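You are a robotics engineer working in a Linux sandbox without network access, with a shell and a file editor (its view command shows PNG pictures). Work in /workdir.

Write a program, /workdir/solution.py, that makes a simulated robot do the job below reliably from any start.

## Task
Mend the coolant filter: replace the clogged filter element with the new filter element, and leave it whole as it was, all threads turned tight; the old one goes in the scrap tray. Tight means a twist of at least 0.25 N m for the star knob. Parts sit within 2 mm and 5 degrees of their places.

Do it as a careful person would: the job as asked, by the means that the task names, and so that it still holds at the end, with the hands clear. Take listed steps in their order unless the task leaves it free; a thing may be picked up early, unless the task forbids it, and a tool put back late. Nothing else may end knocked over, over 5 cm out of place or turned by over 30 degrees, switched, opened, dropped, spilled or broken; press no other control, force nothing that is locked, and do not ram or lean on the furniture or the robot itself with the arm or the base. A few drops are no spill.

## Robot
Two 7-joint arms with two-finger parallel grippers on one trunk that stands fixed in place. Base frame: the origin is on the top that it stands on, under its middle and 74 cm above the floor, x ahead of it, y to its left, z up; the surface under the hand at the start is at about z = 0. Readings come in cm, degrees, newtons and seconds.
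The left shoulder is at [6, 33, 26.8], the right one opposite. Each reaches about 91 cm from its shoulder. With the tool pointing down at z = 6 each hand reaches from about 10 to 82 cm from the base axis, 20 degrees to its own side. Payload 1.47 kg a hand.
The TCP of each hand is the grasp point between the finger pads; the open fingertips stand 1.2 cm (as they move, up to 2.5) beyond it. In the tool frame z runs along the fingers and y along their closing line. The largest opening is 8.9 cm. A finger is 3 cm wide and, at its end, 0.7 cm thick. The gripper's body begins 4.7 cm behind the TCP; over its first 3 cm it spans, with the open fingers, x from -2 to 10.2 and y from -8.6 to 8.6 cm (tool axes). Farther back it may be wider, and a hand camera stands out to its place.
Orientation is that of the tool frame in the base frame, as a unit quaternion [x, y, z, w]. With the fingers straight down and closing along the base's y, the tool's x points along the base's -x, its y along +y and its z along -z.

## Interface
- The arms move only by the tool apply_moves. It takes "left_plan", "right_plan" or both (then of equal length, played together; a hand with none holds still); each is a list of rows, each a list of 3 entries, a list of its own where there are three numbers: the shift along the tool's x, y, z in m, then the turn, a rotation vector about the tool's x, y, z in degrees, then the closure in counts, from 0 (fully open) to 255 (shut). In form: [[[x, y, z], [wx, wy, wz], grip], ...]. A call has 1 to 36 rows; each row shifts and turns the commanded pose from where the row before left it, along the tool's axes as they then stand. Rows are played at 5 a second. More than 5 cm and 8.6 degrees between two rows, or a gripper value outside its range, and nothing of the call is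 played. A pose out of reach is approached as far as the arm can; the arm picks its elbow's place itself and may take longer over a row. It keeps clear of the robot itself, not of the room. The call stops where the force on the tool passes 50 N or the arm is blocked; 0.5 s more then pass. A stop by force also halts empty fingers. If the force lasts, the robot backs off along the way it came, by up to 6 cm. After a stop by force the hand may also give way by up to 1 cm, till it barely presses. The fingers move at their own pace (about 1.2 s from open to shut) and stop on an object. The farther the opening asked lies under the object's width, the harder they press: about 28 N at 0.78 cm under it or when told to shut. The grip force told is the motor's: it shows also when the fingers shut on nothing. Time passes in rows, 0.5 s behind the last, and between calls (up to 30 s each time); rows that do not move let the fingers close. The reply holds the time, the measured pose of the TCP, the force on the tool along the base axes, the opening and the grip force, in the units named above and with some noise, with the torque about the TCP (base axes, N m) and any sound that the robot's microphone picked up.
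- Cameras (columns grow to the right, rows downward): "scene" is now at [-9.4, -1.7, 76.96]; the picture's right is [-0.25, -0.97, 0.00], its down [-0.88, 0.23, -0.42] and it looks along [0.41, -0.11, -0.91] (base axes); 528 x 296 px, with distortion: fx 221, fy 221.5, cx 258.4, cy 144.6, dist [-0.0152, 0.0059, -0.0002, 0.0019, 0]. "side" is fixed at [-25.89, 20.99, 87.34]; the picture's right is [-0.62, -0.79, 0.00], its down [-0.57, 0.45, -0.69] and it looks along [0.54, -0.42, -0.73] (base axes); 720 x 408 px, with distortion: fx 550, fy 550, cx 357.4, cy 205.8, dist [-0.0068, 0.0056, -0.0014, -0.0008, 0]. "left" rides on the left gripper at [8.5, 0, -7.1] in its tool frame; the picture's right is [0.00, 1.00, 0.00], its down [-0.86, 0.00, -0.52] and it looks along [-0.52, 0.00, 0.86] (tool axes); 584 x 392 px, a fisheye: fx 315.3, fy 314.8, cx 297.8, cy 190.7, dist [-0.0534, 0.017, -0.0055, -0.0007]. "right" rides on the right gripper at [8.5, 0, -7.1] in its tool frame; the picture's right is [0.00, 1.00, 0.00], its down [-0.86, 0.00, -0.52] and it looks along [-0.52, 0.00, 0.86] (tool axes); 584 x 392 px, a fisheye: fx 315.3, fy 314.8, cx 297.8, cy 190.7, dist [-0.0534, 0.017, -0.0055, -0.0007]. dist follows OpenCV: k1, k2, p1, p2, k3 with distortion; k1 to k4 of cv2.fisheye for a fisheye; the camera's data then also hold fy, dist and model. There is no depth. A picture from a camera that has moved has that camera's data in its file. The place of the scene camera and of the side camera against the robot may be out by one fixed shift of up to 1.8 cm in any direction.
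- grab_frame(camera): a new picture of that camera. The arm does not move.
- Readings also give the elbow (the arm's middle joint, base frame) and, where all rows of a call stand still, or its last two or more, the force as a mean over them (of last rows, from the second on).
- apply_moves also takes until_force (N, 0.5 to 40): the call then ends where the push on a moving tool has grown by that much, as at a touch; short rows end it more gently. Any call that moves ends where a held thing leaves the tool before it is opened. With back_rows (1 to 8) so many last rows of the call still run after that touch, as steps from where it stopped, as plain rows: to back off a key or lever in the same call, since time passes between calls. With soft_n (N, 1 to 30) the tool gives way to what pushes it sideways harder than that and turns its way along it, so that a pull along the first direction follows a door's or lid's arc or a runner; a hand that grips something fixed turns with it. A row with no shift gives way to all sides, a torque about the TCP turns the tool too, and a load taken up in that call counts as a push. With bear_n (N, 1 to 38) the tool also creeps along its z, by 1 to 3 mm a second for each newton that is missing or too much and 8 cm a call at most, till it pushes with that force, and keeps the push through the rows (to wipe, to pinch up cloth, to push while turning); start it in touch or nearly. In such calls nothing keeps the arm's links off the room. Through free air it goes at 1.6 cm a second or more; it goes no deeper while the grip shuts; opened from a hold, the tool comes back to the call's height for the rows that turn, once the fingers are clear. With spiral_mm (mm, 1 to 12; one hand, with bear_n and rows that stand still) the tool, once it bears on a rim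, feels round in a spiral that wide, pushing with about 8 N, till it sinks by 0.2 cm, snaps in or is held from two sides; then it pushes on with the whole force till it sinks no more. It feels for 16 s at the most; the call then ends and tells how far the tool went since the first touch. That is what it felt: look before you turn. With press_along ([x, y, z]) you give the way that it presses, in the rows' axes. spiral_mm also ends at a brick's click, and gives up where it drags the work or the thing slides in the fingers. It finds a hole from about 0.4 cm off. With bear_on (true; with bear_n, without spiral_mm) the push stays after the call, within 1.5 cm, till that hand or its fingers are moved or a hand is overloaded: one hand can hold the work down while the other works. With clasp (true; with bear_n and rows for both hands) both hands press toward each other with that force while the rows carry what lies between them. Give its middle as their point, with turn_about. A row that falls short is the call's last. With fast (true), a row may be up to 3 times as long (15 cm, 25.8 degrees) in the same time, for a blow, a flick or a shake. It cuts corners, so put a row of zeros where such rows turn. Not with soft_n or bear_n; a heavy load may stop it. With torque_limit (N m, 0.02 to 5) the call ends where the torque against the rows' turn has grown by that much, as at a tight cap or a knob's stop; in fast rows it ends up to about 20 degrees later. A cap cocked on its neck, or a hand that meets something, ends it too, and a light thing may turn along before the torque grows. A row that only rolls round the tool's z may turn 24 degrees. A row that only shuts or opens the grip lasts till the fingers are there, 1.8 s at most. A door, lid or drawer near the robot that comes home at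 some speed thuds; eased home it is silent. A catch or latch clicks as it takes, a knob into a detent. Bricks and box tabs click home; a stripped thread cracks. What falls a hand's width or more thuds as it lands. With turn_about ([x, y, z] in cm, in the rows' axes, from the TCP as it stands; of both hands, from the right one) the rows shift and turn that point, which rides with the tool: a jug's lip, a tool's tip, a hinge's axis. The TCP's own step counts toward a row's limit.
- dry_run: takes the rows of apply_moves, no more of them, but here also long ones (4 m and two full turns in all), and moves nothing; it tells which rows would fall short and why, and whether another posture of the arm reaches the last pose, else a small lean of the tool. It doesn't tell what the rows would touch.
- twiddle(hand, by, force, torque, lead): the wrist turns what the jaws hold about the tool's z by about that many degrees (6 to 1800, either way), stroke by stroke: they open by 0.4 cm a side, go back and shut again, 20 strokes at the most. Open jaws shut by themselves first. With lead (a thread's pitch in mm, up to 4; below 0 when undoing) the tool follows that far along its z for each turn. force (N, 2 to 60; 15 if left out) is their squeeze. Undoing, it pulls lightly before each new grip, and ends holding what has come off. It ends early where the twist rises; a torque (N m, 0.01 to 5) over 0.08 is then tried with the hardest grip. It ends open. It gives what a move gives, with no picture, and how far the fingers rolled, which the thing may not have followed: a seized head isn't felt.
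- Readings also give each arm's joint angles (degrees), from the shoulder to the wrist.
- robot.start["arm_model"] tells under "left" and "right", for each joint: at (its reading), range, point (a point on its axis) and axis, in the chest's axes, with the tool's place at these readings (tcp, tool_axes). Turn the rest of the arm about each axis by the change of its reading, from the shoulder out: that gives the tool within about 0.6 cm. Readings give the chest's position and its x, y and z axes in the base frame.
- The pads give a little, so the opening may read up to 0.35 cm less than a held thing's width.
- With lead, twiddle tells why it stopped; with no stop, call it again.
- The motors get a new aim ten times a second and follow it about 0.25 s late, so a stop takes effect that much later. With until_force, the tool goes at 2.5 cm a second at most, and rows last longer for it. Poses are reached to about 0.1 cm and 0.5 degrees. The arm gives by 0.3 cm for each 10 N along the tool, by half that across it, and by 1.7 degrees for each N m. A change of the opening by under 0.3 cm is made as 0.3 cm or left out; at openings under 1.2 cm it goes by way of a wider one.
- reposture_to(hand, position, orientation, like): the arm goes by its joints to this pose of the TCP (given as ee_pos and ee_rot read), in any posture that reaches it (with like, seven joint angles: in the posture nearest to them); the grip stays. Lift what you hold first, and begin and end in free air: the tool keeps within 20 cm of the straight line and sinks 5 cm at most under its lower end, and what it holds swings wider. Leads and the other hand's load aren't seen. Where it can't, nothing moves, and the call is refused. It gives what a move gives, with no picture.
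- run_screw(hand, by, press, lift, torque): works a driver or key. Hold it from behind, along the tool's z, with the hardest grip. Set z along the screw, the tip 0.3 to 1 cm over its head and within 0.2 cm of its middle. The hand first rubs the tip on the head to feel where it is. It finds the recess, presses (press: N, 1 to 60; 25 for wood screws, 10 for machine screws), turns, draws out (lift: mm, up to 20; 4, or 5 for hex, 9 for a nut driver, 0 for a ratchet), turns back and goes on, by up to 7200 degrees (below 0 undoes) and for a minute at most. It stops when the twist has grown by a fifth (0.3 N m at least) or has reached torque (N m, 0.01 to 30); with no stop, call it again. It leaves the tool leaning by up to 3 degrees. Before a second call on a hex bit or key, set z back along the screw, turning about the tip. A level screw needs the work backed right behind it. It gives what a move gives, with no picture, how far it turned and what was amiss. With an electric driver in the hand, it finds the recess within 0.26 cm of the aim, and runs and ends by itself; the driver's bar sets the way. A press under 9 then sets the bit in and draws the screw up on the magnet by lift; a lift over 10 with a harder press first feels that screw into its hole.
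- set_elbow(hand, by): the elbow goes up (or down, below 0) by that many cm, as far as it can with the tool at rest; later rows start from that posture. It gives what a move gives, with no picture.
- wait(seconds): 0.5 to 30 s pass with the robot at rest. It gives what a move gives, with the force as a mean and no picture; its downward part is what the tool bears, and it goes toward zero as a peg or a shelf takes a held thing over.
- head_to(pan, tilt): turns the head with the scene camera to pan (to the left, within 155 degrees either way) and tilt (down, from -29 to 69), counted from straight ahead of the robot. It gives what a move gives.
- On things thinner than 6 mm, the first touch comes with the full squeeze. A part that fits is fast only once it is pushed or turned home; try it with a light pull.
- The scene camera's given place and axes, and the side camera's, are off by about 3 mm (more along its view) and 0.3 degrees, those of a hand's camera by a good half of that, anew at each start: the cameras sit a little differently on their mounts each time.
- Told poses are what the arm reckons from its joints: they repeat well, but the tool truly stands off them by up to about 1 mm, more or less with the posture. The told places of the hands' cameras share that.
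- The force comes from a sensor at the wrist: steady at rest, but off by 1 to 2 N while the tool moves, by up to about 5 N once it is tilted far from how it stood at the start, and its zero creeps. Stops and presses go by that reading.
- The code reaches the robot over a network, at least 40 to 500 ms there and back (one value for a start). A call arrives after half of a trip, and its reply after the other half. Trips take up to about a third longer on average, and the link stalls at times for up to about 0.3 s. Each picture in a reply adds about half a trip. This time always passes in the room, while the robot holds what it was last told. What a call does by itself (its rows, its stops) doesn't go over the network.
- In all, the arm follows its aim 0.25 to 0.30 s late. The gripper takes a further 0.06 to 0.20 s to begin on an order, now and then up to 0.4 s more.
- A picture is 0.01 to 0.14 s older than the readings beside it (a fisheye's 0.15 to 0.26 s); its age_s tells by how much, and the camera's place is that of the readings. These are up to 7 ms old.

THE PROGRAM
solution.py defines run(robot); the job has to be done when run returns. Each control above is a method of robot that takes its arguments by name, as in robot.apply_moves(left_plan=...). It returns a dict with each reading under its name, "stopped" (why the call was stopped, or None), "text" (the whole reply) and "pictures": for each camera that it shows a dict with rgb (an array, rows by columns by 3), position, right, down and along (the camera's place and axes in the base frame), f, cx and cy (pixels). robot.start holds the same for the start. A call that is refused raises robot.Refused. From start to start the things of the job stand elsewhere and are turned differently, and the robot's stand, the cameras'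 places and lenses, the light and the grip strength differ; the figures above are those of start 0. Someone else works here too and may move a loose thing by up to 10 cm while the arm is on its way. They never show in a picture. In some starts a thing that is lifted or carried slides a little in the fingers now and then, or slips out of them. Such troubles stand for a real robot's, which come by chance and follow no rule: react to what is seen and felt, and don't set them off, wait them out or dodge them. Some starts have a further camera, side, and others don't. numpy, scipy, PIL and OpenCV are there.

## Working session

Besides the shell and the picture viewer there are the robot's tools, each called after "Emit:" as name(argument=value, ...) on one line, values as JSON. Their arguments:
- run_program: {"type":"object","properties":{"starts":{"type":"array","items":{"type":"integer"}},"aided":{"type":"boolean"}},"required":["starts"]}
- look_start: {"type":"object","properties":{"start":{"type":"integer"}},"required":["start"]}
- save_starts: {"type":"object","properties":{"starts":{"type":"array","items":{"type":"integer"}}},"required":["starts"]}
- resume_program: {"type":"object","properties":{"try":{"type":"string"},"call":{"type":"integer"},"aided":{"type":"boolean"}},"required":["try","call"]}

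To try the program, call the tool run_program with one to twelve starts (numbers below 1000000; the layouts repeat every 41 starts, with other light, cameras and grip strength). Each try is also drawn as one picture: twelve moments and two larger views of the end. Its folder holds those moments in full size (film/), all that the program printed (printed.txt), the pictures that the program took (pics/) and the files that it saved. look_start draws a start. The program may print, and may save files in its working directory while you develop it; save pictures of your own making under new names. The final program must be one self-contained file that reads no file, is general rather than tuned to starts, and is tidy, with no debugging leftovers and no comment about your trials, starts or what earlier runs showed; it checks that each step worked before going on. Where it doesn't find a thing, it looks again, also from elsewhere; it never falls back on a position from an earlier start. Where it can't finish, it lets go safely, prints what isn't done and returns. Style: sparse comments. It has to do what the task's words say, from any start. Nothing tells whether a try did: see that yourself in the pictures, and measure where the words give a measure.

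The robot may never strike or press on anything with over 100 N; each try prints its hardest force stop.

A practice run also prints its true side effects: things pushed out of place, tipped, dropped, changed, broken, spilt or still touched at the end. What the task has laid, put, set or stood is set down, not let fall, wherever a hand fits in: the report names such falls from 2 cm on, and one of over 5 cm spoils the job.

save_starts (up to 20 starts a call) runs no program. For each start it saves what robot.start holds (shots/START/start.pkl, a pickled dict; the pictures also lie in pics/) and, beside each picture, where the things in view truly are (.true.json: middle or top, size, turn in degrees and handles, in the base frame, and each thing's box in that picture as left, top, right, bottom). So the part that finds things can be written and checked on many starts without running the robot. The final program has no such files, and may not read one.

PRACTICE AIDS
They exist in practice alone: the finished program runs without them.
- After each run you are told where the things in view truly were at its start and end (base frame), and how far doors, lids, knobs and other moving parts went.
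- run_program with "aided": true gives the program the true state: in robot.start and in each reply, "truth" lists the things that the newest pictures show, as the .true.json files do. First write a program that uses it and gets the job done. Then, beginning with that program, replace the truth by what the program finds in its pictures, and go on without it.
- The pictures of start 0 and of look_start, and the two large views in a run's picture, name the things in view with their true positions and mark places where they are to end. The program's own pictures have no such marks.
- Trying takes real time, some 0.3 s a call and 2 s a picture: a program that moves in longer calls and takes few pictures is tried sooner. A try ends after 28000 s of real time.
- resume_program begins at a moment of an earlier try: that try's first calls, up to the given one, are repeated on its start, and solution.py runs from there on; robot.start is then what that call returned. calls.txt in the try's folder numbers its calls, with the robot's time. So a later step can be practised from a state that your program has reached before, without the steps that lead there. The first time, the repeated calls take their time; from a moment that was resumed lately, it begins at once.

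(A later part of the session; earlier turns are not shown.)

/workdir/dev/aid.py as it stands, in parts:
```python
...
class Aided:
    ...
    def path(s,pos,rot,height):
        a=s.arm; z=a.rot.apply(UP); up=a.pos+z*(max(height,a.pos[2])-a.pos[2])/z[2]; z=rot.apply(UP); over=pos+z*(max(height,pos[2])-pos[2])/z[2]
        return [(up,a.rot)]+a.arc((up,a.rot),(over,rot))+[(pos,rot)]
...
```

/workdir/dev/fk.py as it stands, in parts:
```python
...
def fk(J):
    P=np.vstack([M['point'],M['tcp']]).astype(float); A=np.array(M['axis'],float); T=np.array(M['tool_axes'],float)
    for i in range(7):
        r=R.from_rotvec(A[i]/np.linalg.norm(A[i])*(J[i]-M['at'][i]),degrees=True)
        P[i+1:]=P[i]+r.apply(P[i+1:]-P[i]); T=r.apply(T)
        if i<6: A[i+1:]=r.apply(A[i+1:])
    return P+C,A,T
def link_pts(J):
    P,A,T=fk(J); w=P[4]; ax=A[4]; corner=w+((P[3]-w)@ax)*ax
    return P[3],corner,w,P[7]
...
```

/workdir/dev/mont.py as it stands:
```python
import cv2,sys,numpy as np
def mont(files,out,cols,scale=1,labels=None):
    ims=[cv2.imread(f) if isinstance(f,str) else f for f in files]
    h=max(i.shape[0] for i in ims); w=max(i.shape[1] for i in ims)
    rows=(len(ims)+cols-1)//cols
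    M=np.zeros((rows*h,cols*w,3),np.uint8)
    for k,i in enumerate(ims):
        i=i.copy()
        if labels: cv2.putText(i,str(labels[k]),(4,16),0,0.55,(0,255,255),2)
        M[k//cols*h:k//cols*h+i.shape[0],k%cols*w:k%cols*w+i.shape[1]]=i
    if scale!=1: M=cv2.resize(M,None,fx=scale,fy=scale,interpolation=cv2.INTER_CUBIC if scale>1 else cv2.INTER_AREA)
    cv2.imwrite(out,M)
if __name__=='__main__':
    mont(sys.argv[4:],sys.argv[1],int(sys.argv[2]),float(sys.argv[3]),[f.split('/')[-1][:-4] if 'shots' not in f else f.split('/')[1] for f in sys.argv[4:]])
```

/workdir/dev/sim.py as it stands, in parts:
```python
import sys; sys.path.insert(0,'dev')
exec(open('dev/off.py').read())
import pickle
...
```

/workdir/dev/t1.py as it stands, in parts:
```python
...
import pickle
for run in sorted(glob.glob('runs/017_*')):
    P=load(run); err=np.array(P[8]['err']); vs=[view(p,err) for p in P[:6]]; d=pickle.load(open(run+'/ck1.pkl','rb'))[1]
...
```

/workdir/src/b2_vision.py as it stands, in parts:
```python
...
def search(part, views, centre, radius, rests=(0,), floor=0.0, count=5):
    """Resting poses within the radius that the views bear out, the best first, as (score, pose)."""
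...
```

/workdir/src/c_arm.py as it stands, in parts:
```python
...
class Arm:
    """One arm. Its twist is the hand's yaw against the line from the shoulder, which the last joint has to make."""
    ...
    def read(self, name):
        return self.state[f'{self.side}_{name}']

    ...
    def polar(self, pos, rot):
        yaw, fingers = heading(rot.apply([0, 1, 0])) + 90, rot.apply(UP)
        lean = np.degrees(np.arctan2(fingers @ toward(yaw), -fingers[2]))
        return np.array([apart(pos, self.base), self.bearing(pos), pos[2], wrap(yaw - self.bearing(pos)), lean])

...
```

Emit:
run_program(starts=[4,5,9,10,12,16,19,20,28,30,36,43], aided=true)

```text
start 4: the program ran to its end; ended at 743 s after 389 calls; force stops 0; side effects: filter bowl is still touched; picture: runs/023_start4/film.png
truly, at the start (base frame, cm): new filter element middle [4.9, -16.0, 3.2], turned -105.0 degrees; filter bowl middle [19.5, -0.5, 8.1], turned -90.0 degrees; sealing collar middle [19.5, -0.5, 13.2], turned -90.0 degrees; star knob middle [19.5, -0.5, 14.8], turned -90.0 degrees; filter scrap top [28.2, -19.8, 0.4], turned -105.0 degrees; leaflet middle [50.4, -15.7, 13.3], turned -99.0 degrees; white plug middle [42.9, -42.5, 0.6], turned -90.0 degrees; red plug middle [42.9, -48.0, 0.6], turned -90.0 degrees; yellow plug middle [42.9, -53.5, 0.6], turned -90.0 degrees; red air tube middle [28.5, -47.8, 0.4]; white air tube middle [28.5, -42.3, 0.4]; tube chart middle [57.3, -69.5, 13.3], turned -90.0 degrees; scrap tray middle [28.2, -19.8, 1.5], turned -105.0 degrees; yellow air tube middle [28.5, -53.3, 0.4]; white plug middle [14.1, -42.5, 0.6], turned -90.0 degrees; red plug middle [14.1, -48.0, 0.6], turned -90.0 degrees
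truly, at the end (base frame, cm): new filter element middle [19.5, -0.5, 7.3], turned 65.0 degrees; element retainer middle [19.5, -0.5, 11.0], turned -92.0 degrees; filter bowl middle [16.7, -18.4, 28.0], turned -167.0 degrees; sealing collar middle [16.0, -15.2, 0.4], turned -100.0 degrees; star knob middle [31.1, 6.0, 1.3], turned -46.0 degrees; clogged filter element middle [28.5, -20.0, 3.6], turned -89.0 degrees; filter scrap top [28.3, -20.0, 0.4], turned -105.0 degrees; scrap tray middle [28.3, -20.0, 1.5], turned -105.0 degrees; white plug middle [14.1, -42.5, 0.6], turned -90.0 degrees; white air tube middle [28.5, -42.3, 0.4]; leaflet middle [51.1, -16.0, 13.3], turned -100.0 degrees; red plug middle [14.1, -48.0, 0.6], turned -90.0 degrees; red air tube middle [28.5, -47.8, 0.4]
ft arm was stopped on its way
Trying again: the left arm was stopped on its way
Trying again: the left arm was stopped on its way
Trying again: the left arm was stopped on its way
Trying again: the left arm was stopped on its way
Trying again: the left arm was stopped on its way
Trying again: the left arm was stopped on its way
Stopped: the filter bowl could not be brought to its place
Not done: fit the filter bowl; fit the sealing collar; fit the star knob; check that the clogged element is in

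start 5: the program ran to its end; ended at 857 s after 581 calls; force stops 0; side effects: filter clogged was dropped, not set down; picture: runs/023_start5/film.png
truly, at the start (base frame, cm): new filter element middle [23.4, -12.6, 3.2], turned -51.0 degrees; filter bowl middle [14.5, -10.5, 8.1], turned -90.0 degrees; sealing collar middle [14.5, -10.5, 13.2], turned -90.0 degrees; star knob middle [14.5, -10.5, 14.8], turned -90.0 degrees; filter scrap top [24.4, -28.6, 0.4], turned -96.0 degrees; leaflet middle [48.3, -28.5, 13.3], turned -94.0 degrees; scrap tray middle [24.4, -28.6, 1.5], turned -96.0 degrees; white plug middle [37.9, -52.5, 0.6], turned -90.0 degrees; white air tube middle [23.5, -52.3, 0.4]; red plug middle [37.9, -58.0, 0.6], turned -90.0 degrees; red air tube middle [23.5, -57.8, 0.4]
truly, at the end (base frame, cm): new filter element middle [14.5, -10.5, 7.3], turned -69.0 degrees; element retainer middle [26.0, -15.0, 1.4], turned -156.0 degrees; filter bowl middle [40.1, 8.0, 4.7], turned -47.0 degrees; sealing collar middle [34.2, 1.9, 0.4], turned -75.0 degrees; star knob middle [27.0, -3.9, 1.3], turned -36.0 degrees; clogged filter element middle [24.6, -28.5, 3.6], turned -90.0 degrees; filter scrap top [24.4, -28.7, 0.4], turned -96.0 degrees; scrap tray middle [24.4, -28.7, 1.5], turned -96.0 degrees; leaflet middle [48.3, -28.5, 13.3], turned -94.0 degrees
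Trying again: the left arm was stopped on its way
Trying again: the left arm was stopped on its way
Trying again: the left arm was stopped on its way
Stopped: the element retainer could not be brought to its place
Not done: fit the element retainer; fit the filter bowl; fit the sealing collar; fit the star knob; check that

start 9: the program ran to its end; ended at 841 s after 469 calls; force stops 0; side effects: filter clogged was dropped, not set down; picture: runs/023_start9/film.png
truly, at the start (base frame, cm): new filter element middle [19.1, -15.3, 3.2], turned -169.0 degrees; filter bowl middle [29.5, -10.5, 8.1], turned -90.0 degrees; sealing collar middle [29.5, -10.5, 13.2], turned -90.0 degrees; star knob middle [29.5, -10.5, 14.8], turned -90.0 degrees; filter scrap top [31.7, -29.3, 0.4], turned -93.0 degrees; leaflet middle [58.5, -14.9, 13.3], turned -76.0 degrees; white plug middle [24.1, -52.5, 0.6], turned -90.0 degrees; white air tube middle [38.5, -52.3, 0.4]; red plug middle [24.1, -58.0, 0.6], turned -90.0 degrees; red air tube middle [38.5, -57.8, 0.4]; scrap tray middle [31.7, -29.3, 1.5], turned -93.0 degrees; yellow plug middle [24.1, -63.5, 0.6], turned -90.0 degrees; yellow air tube middle [38.5, -63.3, 0.4]; white plug middle [52.9, -52.5, 0.6], turned -90.0 degrees; red plug middle [52.9, -58.0, 0.6], turned -90.0 degrees
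truly, at the end (base frame, cm): new filter element middle [29.5, -10.5, 7.3], turned -156.0 degrees; filter bowl middle [29.5, -10.6, 8.1], turned -90.0 degrees; sealing collar middle [29.6, -10.5, 13.2], turned -85.0 degrees; star knob middle [29.5, -10.5, 14.8], turned -147.0 degrees; clogged filter element middle [32.1, -29.6, 3.6], turned -96.0 degrees; filter scrap top [31.7, -29.3, 0.4], turned -93.0 degrees; scrap tray middle [31.7, -29.3, 1.5], turned -93.0 degrees; leaflet middle [58.5, -14.9, 13.3], turned -76.0 degrees; white plug middle [24.1, -52.5, 0.6], turned -90.0 degrees
Trying again: the left arm was stopped on its way
Trying again: the left arm was stopped on its way
The filter has its new element, and the knob is tight.

start 10: the program ran to its end; ended at 605 s after 378 calls; force stops 11, the hardest at 65 N; side effects: none; picture: runs/023_start10/film.png
truly, at the start (base frame, cm): new filter element middle [19.6, -12.5, 3.2], turned -105.0 degrees; filter bowl middle [29.5, -10.5, 8.1], turned -90.0 degrees; sealing collar middle [29.5, -10.5, 13.2], turned -90.0 degrees; star knob middle [29.5, -10.5, 14.8], turned -90.0 degrees; filter scrap top [21.9, -29.1, 0.4], turned 94.0 degrees; white air tube middle [38.5, -52.3, 0.4]; red air tube middle [38.5, -57.8, 0.4]; white plug middle [24.1, -52.5, 0.6], turned -90.0 degrees; red plug middle [24.1, -58.0, 0.6], turned -90.0 degrees; yellow air tube middle [38.5, -63.3, 0.4]
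truly, at the end (base frame, cm): new filter element middle [29.5, -10.5, 7.3], turned -94.0 degrees; element retainer middle [29.5, -10.5, 11.0], turned -83.0 degrees; filter bowl middle [36.8, 44.0, 2.9], turned 87.0 degrees; sealing collar middle [41.3, 9.0, 0.4], turned 39.0 degrees; star knob middle [46.5, 12.9, 1.3], turned -23.0 degrees; clogged filter element middle [22.1, -29.5, 3.6], turned -104.0 degrees; filter scrap top [21.9, -29.1, 0.4], turned 94.0 degrees
ft arm was stopped on its way
Trying again: the left arm was stopped on its way
Trying again: the left arm was stopped on its way
Trying again: the left arm was stopped on its way
Trying again: the left arm was stopped on its way
Trying again: the left arm was stopped on its way
Trying again: the left arm was stopped on its way
Stopped: the filter bowl could not be brought to its place
Not done: fit the filter bowl; fit the sealing collar; fit the star knob; check that the clogged element is in

start 12: the program ran to its end; ended at 701 s after 385 calls; force stops 0; side effects: none; picture: runs/023_start12/film.png
truly, at the start (base frame, cm): new filter element middle [10.0, -12.0, 3.2], turned -170.0 degrees; filter bowl middle [29.5, -10.5, 8.1], turned -90.0 degrees; sealing collar middle [29.5, -10.5, 13.2], turned -90.0 degrees; star knob middle [29.5, -10.5, 14.8], turned -90.0 degrees; filter scrap top [27.6, -31.1, 0.4], turned -41.0 degrees; leaflet middle [55.2, -16.1, 13.3], turned -71.0 degrees; white air tube middle [38.5, -52.3, 0.4]; red air tube middle [38.5, -57.8, 0.4]; white plug middle [24.1, -52.5, 0.6], turned -90.0 degrees; yellow air tube middle [38.5, -63.3, 0.4]; red plug middle [24.1, -58.0, 0.6], turned -90.0 degrees; yellow plug middle [24.1, -63.5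, 0.6], turned -90.0 degrees; white plug middle [52.9, -52.5, 0.6], turned -90.0 degrees; red plug middle [52.9, -58.0, 0.6], turned -90.0 degrees; yellow plug middle [52.9, -63.5, 0.6], turned -90.0 degrees; scrap tray middle [27.6, -31.1, 1.5], turned -41.0 degrees
truly, at the end (base frame, cm): new filter element middle [29.5, -10.5, 7.3], turned -146.0 degrees; filter bowl middle [29.5, -10.5, 8.1], turned -91.0 degrees; sealing collar middle [29.6, -10.5, 13.2], turned -116.0 degrees; star knob middle [29.5, -10.5, 14.8], turned 48.0 degrees; clogged filter element middle [27.5, -31.5, 3.6], turned -100.0 degrees; filter scrap top [27.6, -31.1, 0.4], turned -41.0 degrees; scrap tray middle [27.6, -31.1, 1.5], turned -41.0 degrees; leaflet middle [55.2, -16.1, 13.3], turned -71.0 degrees; white plug middle [24.1, -52.5, 0.6], turned -90.0 degrees
Trying again: the left arm was stopped on its way
Trying again: element retainer: it sits badly in the fingers
The filter has its new element, and the knob is tight.

start 16: the program ran to its end; ended at 1238 s after 878 calls; force stops 0; side effects: filter clogged was dropped, not set down; picture: runs/023_start16/film.png
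truly, at the start (base frame, cm): new filter element middle [8.0, -8.2, 3.2], turned 127.0 degrees; filter bowl middle [24.5, -5.5, 8.1], turned -90.0 degrees; sealing collar middle [24.5, -5.5, 13.2], turned -90.0 degrees; star knob middle [24.5, -5.5, 14.8], turned -90.0 degrees; filter scrap top [31.0, -22.0, 0.4], turned -103.0 degrees; leaflet middle [57.3, -11.4, 13.3], turned -78.0 degrees; white air tube middle [33.5, -47.3, 0.4]; red air tube middle [33.5, -52.8, 0.4]; yellow air tube middle [33.5, -58.3, 0.4]; white plug middle [47.9, -47.5, 0.6], turned -90.0 degrees; red plug middle [47.9, -53.0, 0.6], turned -90.0 degrees; scrap tray middle [31.0, -22.0, 1.5], turned -103.0 degrees; yellow plug middle [47.9, -58.5, 0.6], turned -90.0 degrees; white plug middle [19.1, -47.5, 0.6], turned -90.0 degrees; red plug middle [19.1, -53.0, 0.6], turned -90.0 degrees; yellow plug middle [19.1, -58.5, 0.6], turned -90.0 degrees
truly, at the end (base frame, cm): new filter element middle [24.5, -5.5, 7.3], turned 150.0 degrees; element retainer middle [12.1, -23.3, 1.0], turned -101.0 degrees; filter bowl middle [35.2, 0.0, 4.7], turned -75.0 degrees; sealing collar middle [37.3, -12.6, 0.4], turned -55.0 degrees; star knob middle [14.2, -15.0, 1.3], turned -80.0 degrees; clogged filter element middle [31.1, -22.0, 3.6], turned -88.0 degrees; filter scrap top [31.1, -22.1, 0.4], turned -103.0 degrees; scrap tray middle [31.1, -22.1, 1.5], turned -103.0 degrees; white plug middle [19.1, -47.5, 0.6], turned -90.0 degrees; white air tube middle [33.5, -47.3, 0.4]; red plug middle [19.1, -53.0, 0.6], turned -90.0 degrees; red air tube middle [33.5, -52.8, 0.4]; yellow plug middle [19.1, -58.5, 0.6], turned -90.0 degrees; yellow air tube middle [33.5, -58.3, 0.4]; white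 plug middle [47.9, -47.5, 0.6], turned -90.0 degrees; leaflet middle [57.3, -11.4, 13.3], turned -78.0 degrees
 fingers did not close on it
Trying again: the element retainer is out of reach
Trying again: the element retainer is out of reach
Trying again: the element retainer is out of reach
Trying again: the element retainer is out of reach
Trying again: the element retainer is out of reach
Trying again: the element retainer is out of reach
Trying again: the element retainer is out of reach
Trying again: the element retainer is out of reach
Trying again: the element retainer is out of reach
CAP reached

start 19: the program ran to its end; ended at 1230 s after 794 calls; force stops 0; side effects: none; picture: runs/023_start19/film.png
truly, at the start (base frame, cm): new filter element middle [14.2, -15.1, 3.2], turned 135.0 degrees; filter bowl middle [14.1, -0.7, 8.1], turned -45.0 degrees; sealing collar middle [14.1, -0.7, 13.2], turned -45.0 degrees; star knob middle [14.1, -0.7, 14.8], turned -45.0 degrees; filter scrap top [32.8, -2.6, 0.4], turned -24.0 degrees; leaflet middle [47.4, 18.0, 13.3], turned -49.0 degrees; scrap tray middle [32.8, -2.6, 1.5], turned -24.0 degrees
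truly, at the end (base frame, cm): new filter element middle [14.1, -0.7, 7.3], turned 149.0 degrees; element retainer middle [12.6, -27.5, 1.0], turned -121.0 degrees; filter bowl middle [33.9, 12.1, 4.7], turned -76.0 degrees; sealing collar middle [23.0, -18.1, 0.4], turned -41.0 degrees; star knob middle [30.2, -12.6, 1.3], turned -101.0 degrees; clogged filter element middle [33.1, -2.7, 3.6], turned -21.0 degrees; filter scrap top [33.2, -2.4, 0.4], turned -25.0 degrees; scrap tray middle [33.2, -2.4, 1.5], turned -25.0 degrees; white plug middle [40.0, -34.2, 0.6], turned -45.0 degrees; red plug middle [43.9, -38.1, 0.6], turned -45.0 degrees; white air tube middle [50.1, -23.9, 0.4]; yellow plug middle [47.8, -42.0, 0.6], turned -45.0 degrees; red air tube middle [54.0, -27.8, 0.4]
eft arm was stopped on its way
Trying again: the left arm was stopped on its way
Trying again: the left arm was stopped on its way
Trying again: the element retainer is out of reach
Trying again: the element retainer is out of reach
Trying again: the element retainer is out of reach
Trying again: the element retainer is out of reach
Trying again: the element retainer is out of reach
Trying again: the element retainer is out of reach
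Trying again: the element retainer is out of reach
CAP reached

start 20: the program ran to its end; ended at 979 s after 524 calls; force stops 0; side effects: none; picture: runs/023_start20/film.png
truly, at the start (base frame, cm): new filter element middle [40.3, -18.0, 3.2], turned 116.0 degrees; filter bowl middle [29.5, -10.5, 8.1], turned -90.0 degrees; sealing collar middle [29.5, -10.5, 13.2], turned -90.0 degrees; star knob middle [29.5, -10.5, 14.8], turned -90.0 degrees; filter scrap top [26.8, -31.4, 0.4], turned -109.0 degrees; white plug middle [24.1, -52.5, 0.6], turned -90.0 degrees; scrap tray middle [26.8, -31.4, 1.5], turned -109.0 degrees; white air tube middle [38.5, -52.3, 0.4]; red plug middle [24.1, -58.0, 0.6], turned -90.0 degrees; red air tube middle [38.5, -57.8, 0.4]; yellow plug middle [24.1, -63.5, 0.6], turned -90.0 degrees; yellow air tube middle [38.5, -63.3, 0.4]
truly, at the end (base frame, cm): new filter element middle [29.5, -10.5, 7.3], turned -173.0 degrees; filter bowl middle [29.5, -10.5, 8.1], turned -94.0 degrees; sealing collar middle [29.5, -10.6, 13.2], turned -148.0 degrees; star knob middle [29.5, -10.5, 14.8], turned 47.0 degrees; clogged filter element middle [26.9, -31.7, 2.5], turned -12.0 degrees; filter scrap top [26.8, -31.5, 0.4], turned -109.0 degrees; scrap tray middle [26.8, -31.5, 1.5], turned -109.0 degrees; white plug middle [24.1, -52.5, 0.6], turned -90.0 degrees
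Trying again: the left arm was stopped on its way
Trying again: the left arm was stopped on its way
Trying again: the left arm was stopped on its way
The filter has its new element, and the knob is tight.

start 28: the program ran to its end; ended at 593 s after 419 calls; force stops 12, the hardest at 50 N; side effects: none; picture: runs/023_start28/film.png
truly, at the start (base frame, cm): new filter element middle [15.8, 2.4, 3.2], turned 171.0 degrees; filter bowl middle [24.5, -5.5, 8.1], turned -90.0 degrees; sealing collar middle [24.5, -5.5, 13.2], turned -90.0 degrees; star knob middle [24.5, -5.5, 14.8], turned -90.0 degrees; filter scrap top [33.2, -24.5, 0.4], turned -74.0 degrees; leaflet middle [55.3, -10.9, 13.3], turned -81.0 degrees; scrap tray middle [33.2, -24.5, 1.5], turned -74.0 degrees; white air tube middle [33.5, -47.3, 0.4]; white plug middle [47.9, -47.5, 0.6], turned -90.0 degrees; red air tube middle [33.5, -52.8, 0.4]; white plug middle [19.1, -47.5, 0.6], turned -90.0 degrees; red plug middle [47.9, -53.0, 0.6], turned -90.0 degrees; yellow air tube middle [33.5, -58.3, 0.4]; red plug middle [19.1, -53.0, 0.6], turned -90.0 degrees; yellow plug middle [47.9, -58.5, 0.6], turned -90.0 degrees; yellow plug middle [19.1, -58.5, 0.6], turned -90.0 degrees
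truly, at the end (base frame, cm): new filter element middle [24.5, -5.5, 7.3], turned -176.0 degrees; element retainer middle [24.4, -5.5, 11.0], turned -75.0 degrees; filter bowl middle [23.4, 50.0, 2.9], turned 104.0 degrees; sealing collar middle [16.0, -18.1, 0.4], turned -101.0 degrees; star knob middle [12.1, -9.0, 1.3], turned -80.0 degrees; clogged filter element middle [33.5, -25.0, 3.6], turned -89.0 degrees; filter scrap top [33.2, -24.6, 0.4], turned -74.0 degrees
ft arm was stopped on its way
Trying again: the left arm was stopped on its way
Trying again: the left arm was stopped on its way
Trying again: the left arm was stopped on its way
Trying again: the left arm was stopped on its way
Trying again: the left arm was stopped on its way
Trying again: the left arm was stopped on its way
Stopped: the filter bowl could not be brought to its place
Not done: fit the filter bowl; fit the sealing collar; fit the star knob; check that the clogged element is in

start 30: the program ran to its end; ended at 1385 s after 482 calls; force stops 0; side effects: filter knob on the floor; picture: runs/023_start30/film.png
truly, at the start (base frame, cm): new filter element middle [11.7, -6.4, 3.2], turned 150.0 degrees; filter bowl middle [24.5, -5.5, 8.1], turned -90.0 degrees; sealing collar middle [24.5, -5.5, 13.2], turned -90.0 degrees; star knob middle [24.5, -5.5, 14.8], turned -90.0 degrees; filter scrap top [22.8, -22.6, 0.4], turned -125.0 degrees; leaflet middle [50.9, -16.6, 13.3], turned -83.0 degrees; white air tube middle [33.5, -47.3, 0.4]
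truly, at the end (base frame, cm): new filter element middle [11.7, -6.4, 3.2], turned 150.0 degrees; filter bowl middle [24.5, -5.5, 8.1], turned -90.0 degrees; sealing collar middle [24.5, -5.5, 13.2], turned -90.0 degrees; star knob middle [-94.5, -89.5, -72.5], turned 160.0 degrees; filter scrap top [22.8, -22.6, 0.4], turned -125.0 degrees; scrap tray middle [22.8, -22.6, 1.5], turned -125.0 degrees; leaflet middle [50.9, -16.6, 13.3], turned -83.0 degrees
Trying again: the left arm was stopped on its way
CAP reached

start 36: the program ran to its end; ended at 541 s after 420 calls; force stops 0; side effects: filter clogged is still touched; filter clogged was dropped, not set down; picture: runs/023_start36/film.png
truly, at the start (base frame, cm): new filter element middle [5.9, -9.6, 3.2], turned 167.0 degrees; filter bowl middle [19.5, -0.5, 8.1], turned -90.0 degrees; sealing collar middle [19.5, -0.5, 13.2], turned -90.0 degrees; star knob middle [19.5, -0.5, 14.8], turned -90.0 degrees; filter scrap top [29.3, -19.9, 0.4], turned -53.0 degrees; leaflet middle [54.0, -6.5, 13.3], turned -92.0 degrees; white air tube middle [28.5, -42.3, 0.4]; red air tube middle [28.5, -47.8, 0.4]; white plug middle [42.9, -42.5, 0.6], turned -90.0 degrees; red plug middle [42.9, -48.0, 0.6], turned -90.0 degrees; scrap tray middle [29.3, -19.9, 1.5], turned -53.0 degrees; yellow air tube middle [28.5, -53.3, 0.4]; yellow plug middle [42.9, -53.5, 0.6], turned -90.0 degrees; white plug middle [14.1, -42.5, 0.6], turned -90.0 degrees; red plug middle [14.1, -48.0, 0.6], turned -90.0 degrees; yellow plug middle [14.1, -53.5, 0.6], turned -90.0 degrees
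truly, at the end (base frame, cm): new filter element middle [5.9, -9.6, 3.2], turned 167.0 degrees; element retainer middle [14.8, -15.1, 1.0], turned -101.0 degrees; filter bowl middle [31.0, -5.1, 4.7], turned -78.0 degrees; sealing collar middle [31.0, 6.0, 0.4], turned -69.0 degrees; star knob middle [40.3, -18.6, 1.3], turned 59.0 degrees; clogged filter element middle [24.1, -14.2, 48.2], turned -73.0 degrees; filter scrap top [29.9, -21.5, 0.4], turned -51.0 degrees
ch
Trying again: no place for the clogged filter element is in reach
Trying again: the left arm was stopped on its way
Trying again: the left arm was stopped on its way
Trying again: the left arm was stopped on its way
Trying again: the left arm was stopped on its way
Trying again: the left arm was stopped on its way
Stopped: the clogged filter element could not be brought to its place
Not done: put the clogged element in the tray; fit the new filter element; fit the element retainer; fit the f

start 43: the program ran to its end; ended at 1465 s after 716 calls; force stops 0; side effects: none; picture: runs/023_start43/film.png
truly, at the start (base frame, cm): new filter element middle [10.6, 55.0, 3.2], turned 61.0 degrees; filter bowl middle [29.5, 49.5, 8.1], turned -90.0 degrees; sealing collar middle [29.5, 49.5, 13.2], turned -90.0 degrees; star knob middle [29.5, 49.5, 14.8], turned -90.0 degrees; filter scrap top [22.3, 27.9, 0.4], turned -123.0 degrees; red plug middle [24.1, 2.0, 0.6], turned -90.0 degrees; red air tube middle [38.5, 2.2, 0.4]; white plug middle [24.1, 7.5, 0.6], turned -90.0 degrees; white air tube middle [38.5, 7.7, 0.4]; yellow plug middle [24.1, -3.5, 0.6], turned -90.0 degrees; yellow air tube middle [38.5, -3.3, 0.4]; red plug middle [52.9, 2.0, 0.6], turned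 -90.0 degrees; white plug middle [52.9, 7.5, 0.6], turned -90.0 degrees; yellow plug middle [52.9, -3.5, 0.6], turned -90.0 degrees; scrap tray middle [22.3, 27.9, 1.5], turned -123.0 degrees
truly, at the end (base frame, cm): new filter element middle [29.5, 49.5, 7.3], turned 17.0 degrees; filter bowl middle [29.6, 49.5, 8.1], turned -95.0 degrees; sealing collar middle [29.5, 49.5, 13.2], turned -78.0 degrees; star knob middle [41.2, 66.5, 1.9], turned -45.0 degrees; clogged filter element middle [21.9, 27.9, 3.6], turned 42.0 degrees; filter scrap top [22.2, 27.9, 0.4], turned -123.0 degrees; leaflet middle [61.0, 46.7, 13.3], turned -93.0 degrees; scrap tray middle [22.2, 27.9, 1.5], turned -123.0 degrees
: the left arm was stopped on its way
Trying again: star knob: the fingers met something
Trying again: star knob: the fingers did not close on it
Trying again: star knob: the fingers did not close on it
Trying again: star knob: the fingers did not close on it
Trying again: star knob: the fingers did not close on it
Trying again: star knob: the fingers did not close on it
Trying again: star knob: the fingers did not close on it
Trying again: star knob: the fingers did not close on it
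CAP reached
```

```bash
cd /workdir; cat > dev/tl.sh <<'E'
#!/bin/bash
# tl.sh run from-pattern nlines
awk "/$2/{f=1} f" runs/$1/notes.txt | sed 's/filter element/el/; s/element retainer/ret/; s/seen-taken.*//; s/Trying again/TA/; s/  */ /g' | head -${3:-25} | cut -c1-${4:-130}
E
chmod +x dev/tl.sh; for s in 4 10 28; do echo "== $s"; dev/tl.sh 023_start$s "STEP 8" 17; done; grep -h "blocked\|leant" runs/023_*/log.txt | wc -l
```

```text
== 4
[300 t568] STEP 8 fit the filter bowl real 1275
[304 t574] confirm filter bowl True [30.98 -5.06 4.7 ] err [-0.02 -0.06 -0. ] tilt 0/0
[308 t580] confirm filter bowl False [30.98 -5.06 4.7 ] err [-6.22 -3.26 -0. ] tilt 0/0
TA: filter bowl: the fingers met something
[327 t622] inspect filter bowl [37.25 -1.77 4.7 ] -> 1.36 [37.26 -1.87 4.72] err [ 0.06 -0.07 0.02] tilt 0/0
[327 t622] seek filter bowl [37.26 -1.87 4.72] err [ 0.06 -0.07 0.02] tilt 0/0
[330 t635] confirm filter bowl True [37.23 -1.8 4.72] err [0.03 0. 0.02] tilt 0/0
[337 t646] took filter bowl w 5.81 [37.23 -1.81 4.72] err [ 0.03 -0.01 0.02] tilt 0/0 
[342 t660] DROP filter bowl at [21.54 -1.02 23.7 ]
TA: the left arm was stopped on its way
[358 t691] inspect filter bowl [37.96 19.46 2.9 ] -> 1.33 [37.87 19.5 2.87] err [-0.03 -0. -0.03] tilt 90/90
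[358 t691] seek filter bowl [37.87 19.5 2.87] err [-0.03 -0. -0.03] tilt 90/90
[359 t691] move 15.2 polar [ 34. -23. 4. -153. -32.] overhang -14
[364 t703] confirm filter bowl True [38.08 19.45 2.87] err [ 0.18 -0.05 -0.03] tilt 90/90
[371 t715] took filter bowl w 5.73 [38.08 19.47 2.87] err [ 0.18 -0.03 -0.03] tilt 90/90 
[373 t718] move 9.0 polar [ 55. -80. 5. 0. 58.] overhang -32
TA: the left arm was stopped on its way
== 10
[275 t462] STEP 8 fit the filter bowl real 1025
[279 t468] confirm filter bowl True [40.07 -1.02 4.7 ] err [ 0.07 -0.02 -0. ] tilt 0/0
[286 t478] took filter bowl w 5.76 [40.07 -1.02 4.7 ] err [ 0.07 -0.02 -0. ] tilt 0/0 
[291 t486] DROP filter bowl at [40.1 -1.01 23.49]
TA: the left arm was stopped on its way
[311 t515] inspect filter bowl [36.72 44.41 2.9 ] -> 1.28 [36.71 43.99 2.98] err [-0.09 -0.01 0.08] tilt 93/90
[311 t515] seek filter bowl [36.71 43.99 2.98] err [-0.09 -0.01 0.08] tilt 93/90
[314 t520] move 43.7 polar [ 32. 20. 4. 156. -20.] overhang 0
TA: the left arm was stopped on its way
[325 t532] move 43.7 polar [ 32. 20. 4. 156. -20.] overhang 0
TA: the left arm was stopped on its way
[330 t542] move 43.7 polar [ 32. 20. 4. 156. -20.] overhang 0
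TA: the left arm was stopped on its way
[339 t554] move 43.7 polar [ 32. 20. 4. 156. -20.] overhang 0
TA: the left arm was stopped on its way
[342 t557] move 43.7 polar [ 32. 20. 4. 156. -20.] overhang 0
TA: the left arm was stopped on its way
== 28
[284 t496] STEP 8 fit the filter bowl real 1142
[293 t496] move 53.6 polar [ 23. 46. 4. 150. -0.] overhang -11
TA: the left arm was stopped on its way
[305 t510] move 53.6 polar [ 23. 46. 4. 150. -0.] overhang -11
TA: the left arm was stopped on its way
[315 t513] move 53.6 polar [ 23. 46. 4. 150. -0.] overhang -11
TA: the left arm was stopped on its way
[327 t522] move 53.6 polar [ 23. 46. 4. 150. -0.] overhang -11
TA: the left arm was stopped on its way
[339 t534] move 53.6 polar [ 23. 46. 4. 150. -0.] overhang -11
TA: the left arm was stopped on its way
[349 t538] move 53.6 polar [ 23. 46. 4. 150. -0.] overhang -11
TA: the left arm was stopped on its way
[359 t541] move 53.6 polar [ 23. 46. 4. 150. -0.] overhang -11
TA: the left arm was stopped on its way
[371 t551] move 53.6 polar [ 23. 46. 4. 150. -0.] overhang -11
TA: the left arm was stopped on its way
3
```

```bash
cd /workdir; cat > dev/lg.sh <<'E'
#!/bin/bash
# lg.sh run from to
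awk -v a=$2 -v b=$3 '$1>=a && $1<=b && $1 ~ /^[0-9]+$/' runs/$1/log.txt | grep -v PIC | sed -E 's/<[a-z_]+<[a-z_]+ / /; s/ apply l / /; s/ Tz [-0-9.]+//; s/left hand out of reach, approached as far as the arm can/OOR/; s/, /,/g; s/ t [0-9.]+//' | cut -c1-${4:-215}
E
chmod +x dev/lg.sh; echo 4; dev/lg.sh 023_start4 372 380; echo 10; dev/lg.sh 023_start10 312 326; echo 28; dev/lg.sh 023_start28 280 306; grep "DROP\|bowl" runs/023_start28/notes.txt | head -20 | cut -c1-130; grep "blocked\|leant" runs/023_*/log.txt | cut -c1-330
```

```text
4
372 attempt<lift  [35.4,19.24,7.11] F [-0.26,0.13,-2.28] w 5.73 27.6 J [-24,-20,45,165,-98,0,-55] 
374 attempt<lower_onto  [35.4,19.26,12.02] F [0.1,0.4,-2.4] w 5.73 27.0 J [-60,-46,69,148,-120,-43,-30] 
375 raise_elbow<attempt set_e l {'by': 20} [35.42,19.24,12.03] F [-0.1,0.8,-2.3] w 5.73 27.3 J [-44,-20,70,141,-165,-28,19] OOR: row 1
376 attempt<lower_onto  [35.39,19.25,16.87] F [-0.2,0.3,-2.1] w 5.73 27.3 J [-56,-17,74,130,-162,-46,11] 
377 attempt<lower_onto  [17.1,-20.12,21.79] F [0.0,0.5,-1.8] w 5.73 27.9 J [-94,-62,140,28,-146,-95,166] OOR: row 20 (row 20: joint 6 at its end (1 is at the shoulder); short by 1.6 cm and 3.0 degrees)
378 attempt<lift  [17.08,-19.98,22.4] F [0.0,0.5,-1.6] w 5.73 27.4 J [-96,-62,144,27,-148,-96,167] OOR: row 1 (row 1: joint 6 at its end (1 is at the shoulder); short by 0.7 cm and 0.0 degrees)
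379 attempt<lift  [17.03,-19.89,23.07] F [-0.1,0.4,-1.2] w 5.73 26.9 J [-96,-61,146,27,-150,-96,167] OOR: row 1 (row 1: joint 6 at its end (1 is at the shoulder); short by 0.7 cm and 0.0 degrees)
380 attempt<lift  [16.97,-19.73,23.94] F [-0.1,0.5,-1.7] w 5.73 27.3 J [-96,-59,150,27,-154,-96,168] OOR: row 1 (row 1: joint 6,7 at its end (1 is at the shoulder); short by 1.1 cm and 0.0 degrees)
10
312 raise_elbow<choose set_e l {'by': 20} [40.79,38.7,19.98] F [0.3,0.1,-0.1] w 8.84 0.0 J [11,-22,-19,142,-8,59,-57] OOR: row 1
313 can_follow<choose dry left hand would fall short: row 7,8,9,10 (row 7: joint 4 at its end (1 is at the shoulder); short by 2.0 cm and 5.0 degrees; no clear posture reaches the last pose fro
315 attempt<grasp  [40.8,38.7,25.3] F [0.3,0.2,0.1] w 8.84 0.1 J [13,-25,-19,136,-9,69,-56] 
316 raise_elbow<attempt set_e l {'by': 20} [40.82,38.68,25.3] F [0.2,0.1,0.1] w 8.84 0.1 J [13,-25,-19,136,-9,68,-56] OOR: row 1
317 attempt<grasp  [40.73,38.65,30.57] F [0.4,0.1,-0.1] w 8.84 0.0 J [13,-26,-18,128,-8,77,-56] the left forearm leant on something,up to 7 N
318 raise_elbow<attempt set_e l {'by': 20} [40.76,38.67,30.6] F [0.3,0.2,-0.1] w 8.84 0.0 J [13,-26,-18,128,-8,77,-56] OOR: row 1
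319 attempt<grasp  [40.04,39.56,30.57] F [0.3,0.3,0.0] w 8.84 0.0 J [7,-27,-14,129,-6,77,-30] 
320 raise_elbow<attempt set_e l {'by': 20} [40.05,39.57,30.57] F [0.4,0.0,0.2] w 8.84 0.0 J [7,-27,-14,129,-6,77,-30] OOR: row 1
321 attempt<grasp  [39.32,40.22,30.6] F [0.4,0.2,0.2] w 8.84 0.1 J [0,-28,-10,130,-5,77,-4] 
322 raise_elbow<attempt set_e l {'by': 20} [39.33,40.22,30.59] F [0.3,0.2,0.0] w 8.84 0.1 J [0,-28,-10,130,-5,77,-5] OOR: row 1
323 attempt<grasp  [38.0,40.29,30.51] F [1.0,0.2,0.3] w 8.84 0.0 J [-15,-28,6,130,-5,80,64] stops so far: 1,the hardest at 55 N / stopped in row 13 (left hand): the force on the tool passed its limit at 55 N (the re
324 can_follow<choose dry left hand would fall short: row 7,8,9,10 (row 7: joint 2,4 at its end (1 is at the shoulder); short by 1.3 cm and 3.0 degrees; no clear posture reaches the last pose 
326 attempt<grasp  [35.73,42.0,30.79] F [0.5,-0.6,-0.4] w 8.84 0.1 J [-36,-35,16,134,6,80,139] stops so far: 2,the hardest at 55 N / stopped in row 18 (left hand): the force on the tool passed its limit at 50 N (the
28
280 fit<one {'bear_n': 8,'spiral_mm': 4} [24.46,-5.45,13.43] F [-0.82,-0.04,6.53] w 2.17 28.1 J [46,-1,18,135,0,46,0] the left tool went since the first touch: [-0.08,0.1,0.0]
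281 feel {'until_force': 6} [24.44,-5.45,13.45] F [2.6,-4.0,-0.5] w 2.17 27.8 J [46,-1,18,135,0,46,0] stopped in row 2 (left hand): the force on the tool changed by as much as was asked; the commanded pose now lies 
282 grip<release  [24.45,-5.45,13.43] F [-0.03,-0.51,0.2] w 4.37 0.0 J [46,-1,18,135,0,46,0] 
283 attempt<release  [24.27,-5.27,18.95] F [-0.48,-0.02,0.22] w 4.37 0.1 J [46,-6,18,130,3,56,-2] 
285 can_follow<choose dry left hand would fall short: row 15,16 (row 15: joint 2,4,7 at its end (1 is at the shoulder); short by 5.9 cm and 8.0 degrees; another posture of the arm reaches the l
286 can_follow<choose dry left hand would fall short: row 15,16,17,18 (row 15: joint 2,4 at its end (1 is at the shoulder); short by 4.0 cm and 10.0 degrees; no clear posture reaches the last 
287 can_follow<choose dry left hand would fall short: row 15,16 (row 15: joint 4,7 at its end (1 is at the shoulder); short by 2.4 cm and 2.0 degrees; another posture of the arm reaches the last
288 can_follow<choose dry left hand would fall short: row 15,16 (row 15: joint 4,7 at its end (1 is at the shoulder); short by 3.0 cm and 3.0 degrees; another posture of the arm reaches the last
289 can_follow<choose dry left hand would fall short: row 15,16,17 (row 15: joint 2,4 at its end (1 is at the shoulder); short by 3.4 cm and 7.0 degrees; another posture of the arm reaches the 
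290 can_follow<choose dry left hand would fall short: row 15,16 (row 15: joint 2,4 at its end (1 is at the shoulder); short by 5.2 cm and 7.0 degrees; another posture of the arm reaches the last
291 can_follow<choose dry left hand would fall short: row 15,16 (row 15: joint 4,7 at its end (1 is at the shoulder); short by 1.5 cm and 1.0 degrees; another posture of the arm reaches the last
292 can_follow<choose dry left hand would fall short: row 15,16 (row 15: joint 2,4 at its end (1 is at the shoulder); short by 6.7 cm and 9.0 degrees; another posture of the arm reaches the last
294 grip<grasp  [24.27,-5.27,18.92] F [-0.24,-0.26,0.02] w 8.87 0.1 J [46,-6,18,130,3,56,-2] 
295 attempt<grasp  [26.81,46.82,18.4] F [10.9,-21.4,1.6] w 8.77 0.0 J [-30,-45,-1,162,-4,63,138] 
296 attempt<grasp  [26.46,46.9,18.48] F [-0.3,0.1,0.2] w 8.87 0.1 J [-31,-46,0,162,-5,64,141] stops so far: 1,the hardest at 50 N / stopped in row 3 (left hand): the force on the tool passed its limit at 50 N (the r
297 can_follow<choose dry left hand would fall short: row 7,8 (row 7: joint 2,4,7 at its end (1 is at the shoulder); short by 5.9 cm and 8.0 degrees; another posture of the arm reaches the last
298 can_follow<choose dry left hand would fall short: row 10,11,12,13 (row 10: joint 2,4 at its end (1 is at the shoulder); short by 4.1 cm and 10.0 degrees; no clear posture reaches the last 
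299 can_follow<choose dry left hand would fall short: row 7,8 (row 7: joint 4,7 at its end (1 is at the shoulder); short by 2.3 cm and 2.0 degrees; another posture of the arm reaches the last po
300 can_follow<choose dry left hand would fall short: row 7,8 (row 7: joint 4,7 at its end (1 is at the shoulder); short by 2.9 cm and 3.0 degrees; another posture of the arm reaches the last po
301 can_follow<choose dry left hand would fall short: row 11,12,13 (row 11: joint 2,4 at its end (1 is at the shoulder); short by 3.4 cm and 7.0 degrees; another posture of the arm reaches the 
302 can_follow<choose dry left hand would fall short: row 11,12 (row 11: joint 2,4 at its end (1 is at the shoulder); short by 5.0 cm and 7.0 degrees; another posture of the arm reaches the last
303 can_follow<choose dry left hand would fall short: row 6,7 (row 6: joint 4,7 at its end (1 is at the shoulder); short by 1.2 cm and 1.0 degrees; another posture of the arm reaches the last po
304 can_follow<choose dry left hand would fall short: row 10,11 (row 10: joint 2,4 at its end (1 is at the shoulder); short by 6.7 cm and 9.0 degrees; another posture of the arm reaches the last
306 attempt<grasp  [26.21,46.78,18.83] F [0.0,-0.1,0.4] w 8.87 0.1 J [-31,-48,0,162,-4,64,141] stops so far: 2,the hardest at 50 N / stopped in row 4 (left hand): the force on the tool passed its limit at 50 N (the 
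[105 t179] STEP 3 take off the filter bowl  real 405
[109 t184]   confirm filter bowl True [24.5  -5.48  8.1 ] err [0.   0.02 0.  ] tilt 0/0
[116 t194]   took filter bowl w 5.8 [24.49 -5.48  8.1 ] err [-0.01  0.02  0.  ] tilt 0/0 seen-taken [ 0.13  0.01 -0.29] 0.8
[121 t205] DROP filter bowl at [36.02 -9.95 17.92]
[134 t226]   inspect filter bowl [ 54.18 -17.83   4.7 ] -> 0.0 [ 54.56 -17.12   2.93] err [ 31.16 -67.12   0.03] tilt 98/90
[159 t270]   inspect filter bowl [25.89 45.92  2.9 ] -> 1.33 [23.24 49.98  3.03] err [-0.16 -0.02  0.13] tilt 88/90
[159 t270] seek filter bowl [23.24 49.98  3.03] err [-0.16 -0.02  0.13] tilt 88/90
[241 t391] DROP element retainer at [ 34.91 -10.96  18.95]
[284 t496] STEP 8 fit the filter bowl  real 1142
Stopped: the filter bowl could not be brought to its place
Not done: fit the filter bowl; fit the sealing collar; fit the star knob; check that the clogged element is in the tray
runs/023_start10/log.txt:317 attempt<grasp<take<one apply l  t 523.6 [40.73, 38.65, 30.57] F [0.4, 0.1, -0.1] Tz 0.0 w 8.84 0.0 J [13, -26, -18, 128, -8, 77, -56] the left forearm leant on something, up to 7 N
runs/023_start36/log.txt:237 attempt<lower_onto<scrap<one apply l  t 459.5 [28.04, -20.04, 8.72] F [0.1, -0.3, -0.3] Tz 0.02 w 4.16 27.1 J [115, 43, -42, 139, 11, -43, 30] the left wrist leant on something, up to 47 N / stops so far: 1 / stopped in row 3 (left hand): the arm was blocked; the commanded pose is now the measured on
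runs/023_start43/log.txt:595 feel<grasp<take<one apply l {'until_force': 5.5} t 1271.2 [39.34, 65.53, 4.85] F [0.0, 1.7, 0.2] Tz -0.12 w 5.39 0.1 J [-36, 24, -9, 157, -4, -46, 5] the left wrist leant on something, up to 52 N / hardest press of base, trunk or arm so far: 50 N / stops so far: 1 / stopped in row 12 (left hand): the
```

```bash
cd /workdir; cat > dev/el2.py <<'E'
import sys; sys.path.insert(0,'dev')
exec(open('dev/off.py').read())
import re,pickle
from fk import fk,s as S,M
class R: start=S
arm=Arm(R,'left'); print(M['range'])
for run in sorted(glob.glob('runs/023_*'))+sorted(glob.glob('runs/017_*')):
    L=[]
    for l in open(run+'/log.txt'):
        m=re.search(r'^(\d+) (\S+) .* l .* J (\[[^\]]*\])',l)
        if not m: continue
        J=eval(m[3]); P,A,T=fk(J); L.append((int(m[1]),m[2],J,arm.polar(P[7],Rotation.from_matrix(T.T)),P[3]-arm.shoulder))
    i=0; o=[]
    while i<len(L):
        if abs(L[i][3][4])>18:
            j=i
            while j<len(L) and abs(L[j][3][4])>4: j+=1
            k=min(range(i,j),key=lambda k:L[k][3][2]); p=L[k][3]; J=L[k][2]; A=L[min(j,len(L)-1)][2]
            t=(round(p[0]),round(p[3]/15),round(p[4]/10))
            if t not in [x[0] for x in o]: o.append((t,f"r{p[0]:.0f} t{p[3]:.0f} l{p[4]:.0f} J5,6 {J[4]},{J[5]}"+(f" FLIP{A[4]},{A[5]}" if abs(A[4])>60 or A[5]<0 else '')))
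            i=j
        i+=1
    if o: print(run[5:].replace('_start','/'),' | '.join(x[1] for x in o[:7]))
E
python3 dev/el2.py; python3 - <<'E'
import sys; sys.path.insert(0,'/workdir/dev')
from fk import *
for J in ([13,-26,-18,128,-8,77,-56],[115,43,-42,139,11,-43,30],[-36,24,-9,157,-4,-46,5]): print(*link_pts(J))
E
```

```text
[[-175.0, 175.0], [-116.0, 118.0], [-175.0, 175.0], [-3.0, 181.0], [-175.0, 175.0], [-95.0, 178.0], [-175.0, 175.0]]
023/20 r59 t52 l-32 J5,6 3,86 | r57 t-125 l-19 J5,6 -46,34 | r47 t-0 l59 J5,6 0,-74
023/30 r41 t100 l-20 J5,6 32,38 | r50 t1 l-20 J5,6 -21,74
023/36 r50 t34 l-32 J5,6 25,81
023/4 r55 t-0 l61 J5,6 -3,-66 | r34 t-153 l-32 J5,6 -117,14 FLIP-146,-95
023/43 r29 t-9 l-32 J5,6 -1,61 | r48 t1 l-32 J5,6 -12,83 | r76 t-0 l59 J5,6 -2,-33 | r48 t161 l-32 J5,6 117,5 | r47 t-18 l60 J5,6 148,50 | r48 t-161 l-32 J5,6 -117,3 FLIP-117,3
023/5 r50 t153 l-19 J5,6 27,8 | r51 t18 l-19 J5,6 7,65 | r51 t0 l-14 J5,6 0,57 | r52 t4 l-20 J5,6 3,67
023/9 r29 t-11 l-31 J5,6 -18,62 | r48 t-0 l19 J5,6 -55,7
017/1 r51 t-46 l29 J5,6 71,26 | r51 t136 l-32 J5,6 76,27 | r39 t81 l60 J5,6 -66,74 | r42 t-29 l-28 J5,6 -17,70
017/16 r38 t-28 l27 J5,6 31,56 | r37 t-30 l25 J5,6 9,58 | r37 t-29 l25 J5,6 10,58
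017/20 r58 t54 l-20 J5,6 6,64 | r52 t-61 l60 J5,6 80,54 | r35 t-91 l60 J5,6 56,75 | r45 t-5 l60 J5,6 -9,-84 | r45 t-75 l54 J5,6 71,65
017/22 r54 t-140 l-32 J5,6 -74,23 | r48 t91 l58 J5,6 -68,90
017/28 r45 t-44 l-30 J5,6 -24,72 | r47 t76 l46 J5,6 -75,68
017/36 r36 t-73 l59 J5,6 62,73
017/39 r78 t-48 l30 J5,6 -7,47 | r52 t-91 l61 J5,6 35,66 | r50 t-31 l-32 J5,6 -13,78 | r54 t60 l46 J5,6 -77,47 | r52 t59 l50 J5,6 -79,46
017/4 r34 t-76 l60 J5,6 70,75 | r39 t30 l-28 J5,6 10,65 | r37 t-93 l60 J5,6 66,91 | r36 t-94 l60 J5,6 64,90 | r37 t73 l-30 J5,6 34,54
017/6 r46 t-22 l49 J5,6 136,41
017/7 r36 t-78 l60 J5,6 72,79
017/9 r42 t70 l60 J5,6 -76,68 | r51 t45 l-30 J5,6 0,73 | r42 t-76 l60 J5,6 69,68 | r39 t-50 l60 J5,6 96,61 | r41 t101 l-30 J5,6 43,44 | r42 t102 l-30 J5,6 48,45 | r40 t-50 l28 J5,6 30,35
[-1.8 36.5 55.3] [-0.1 37.6 62.8] [33.3 38.4 55.1] [40.9 38.6 30.4]
[-0.5 10.8 45.6] [ 0.3  3.2 46.3] [16.2  1.7 16. ] [ 28.  -20.1   8.7]
[19.  43.5 51.5] [24.5 48.9 51.4] [22.7 50.1 17.2] [39.7 65.4  5.1]
```

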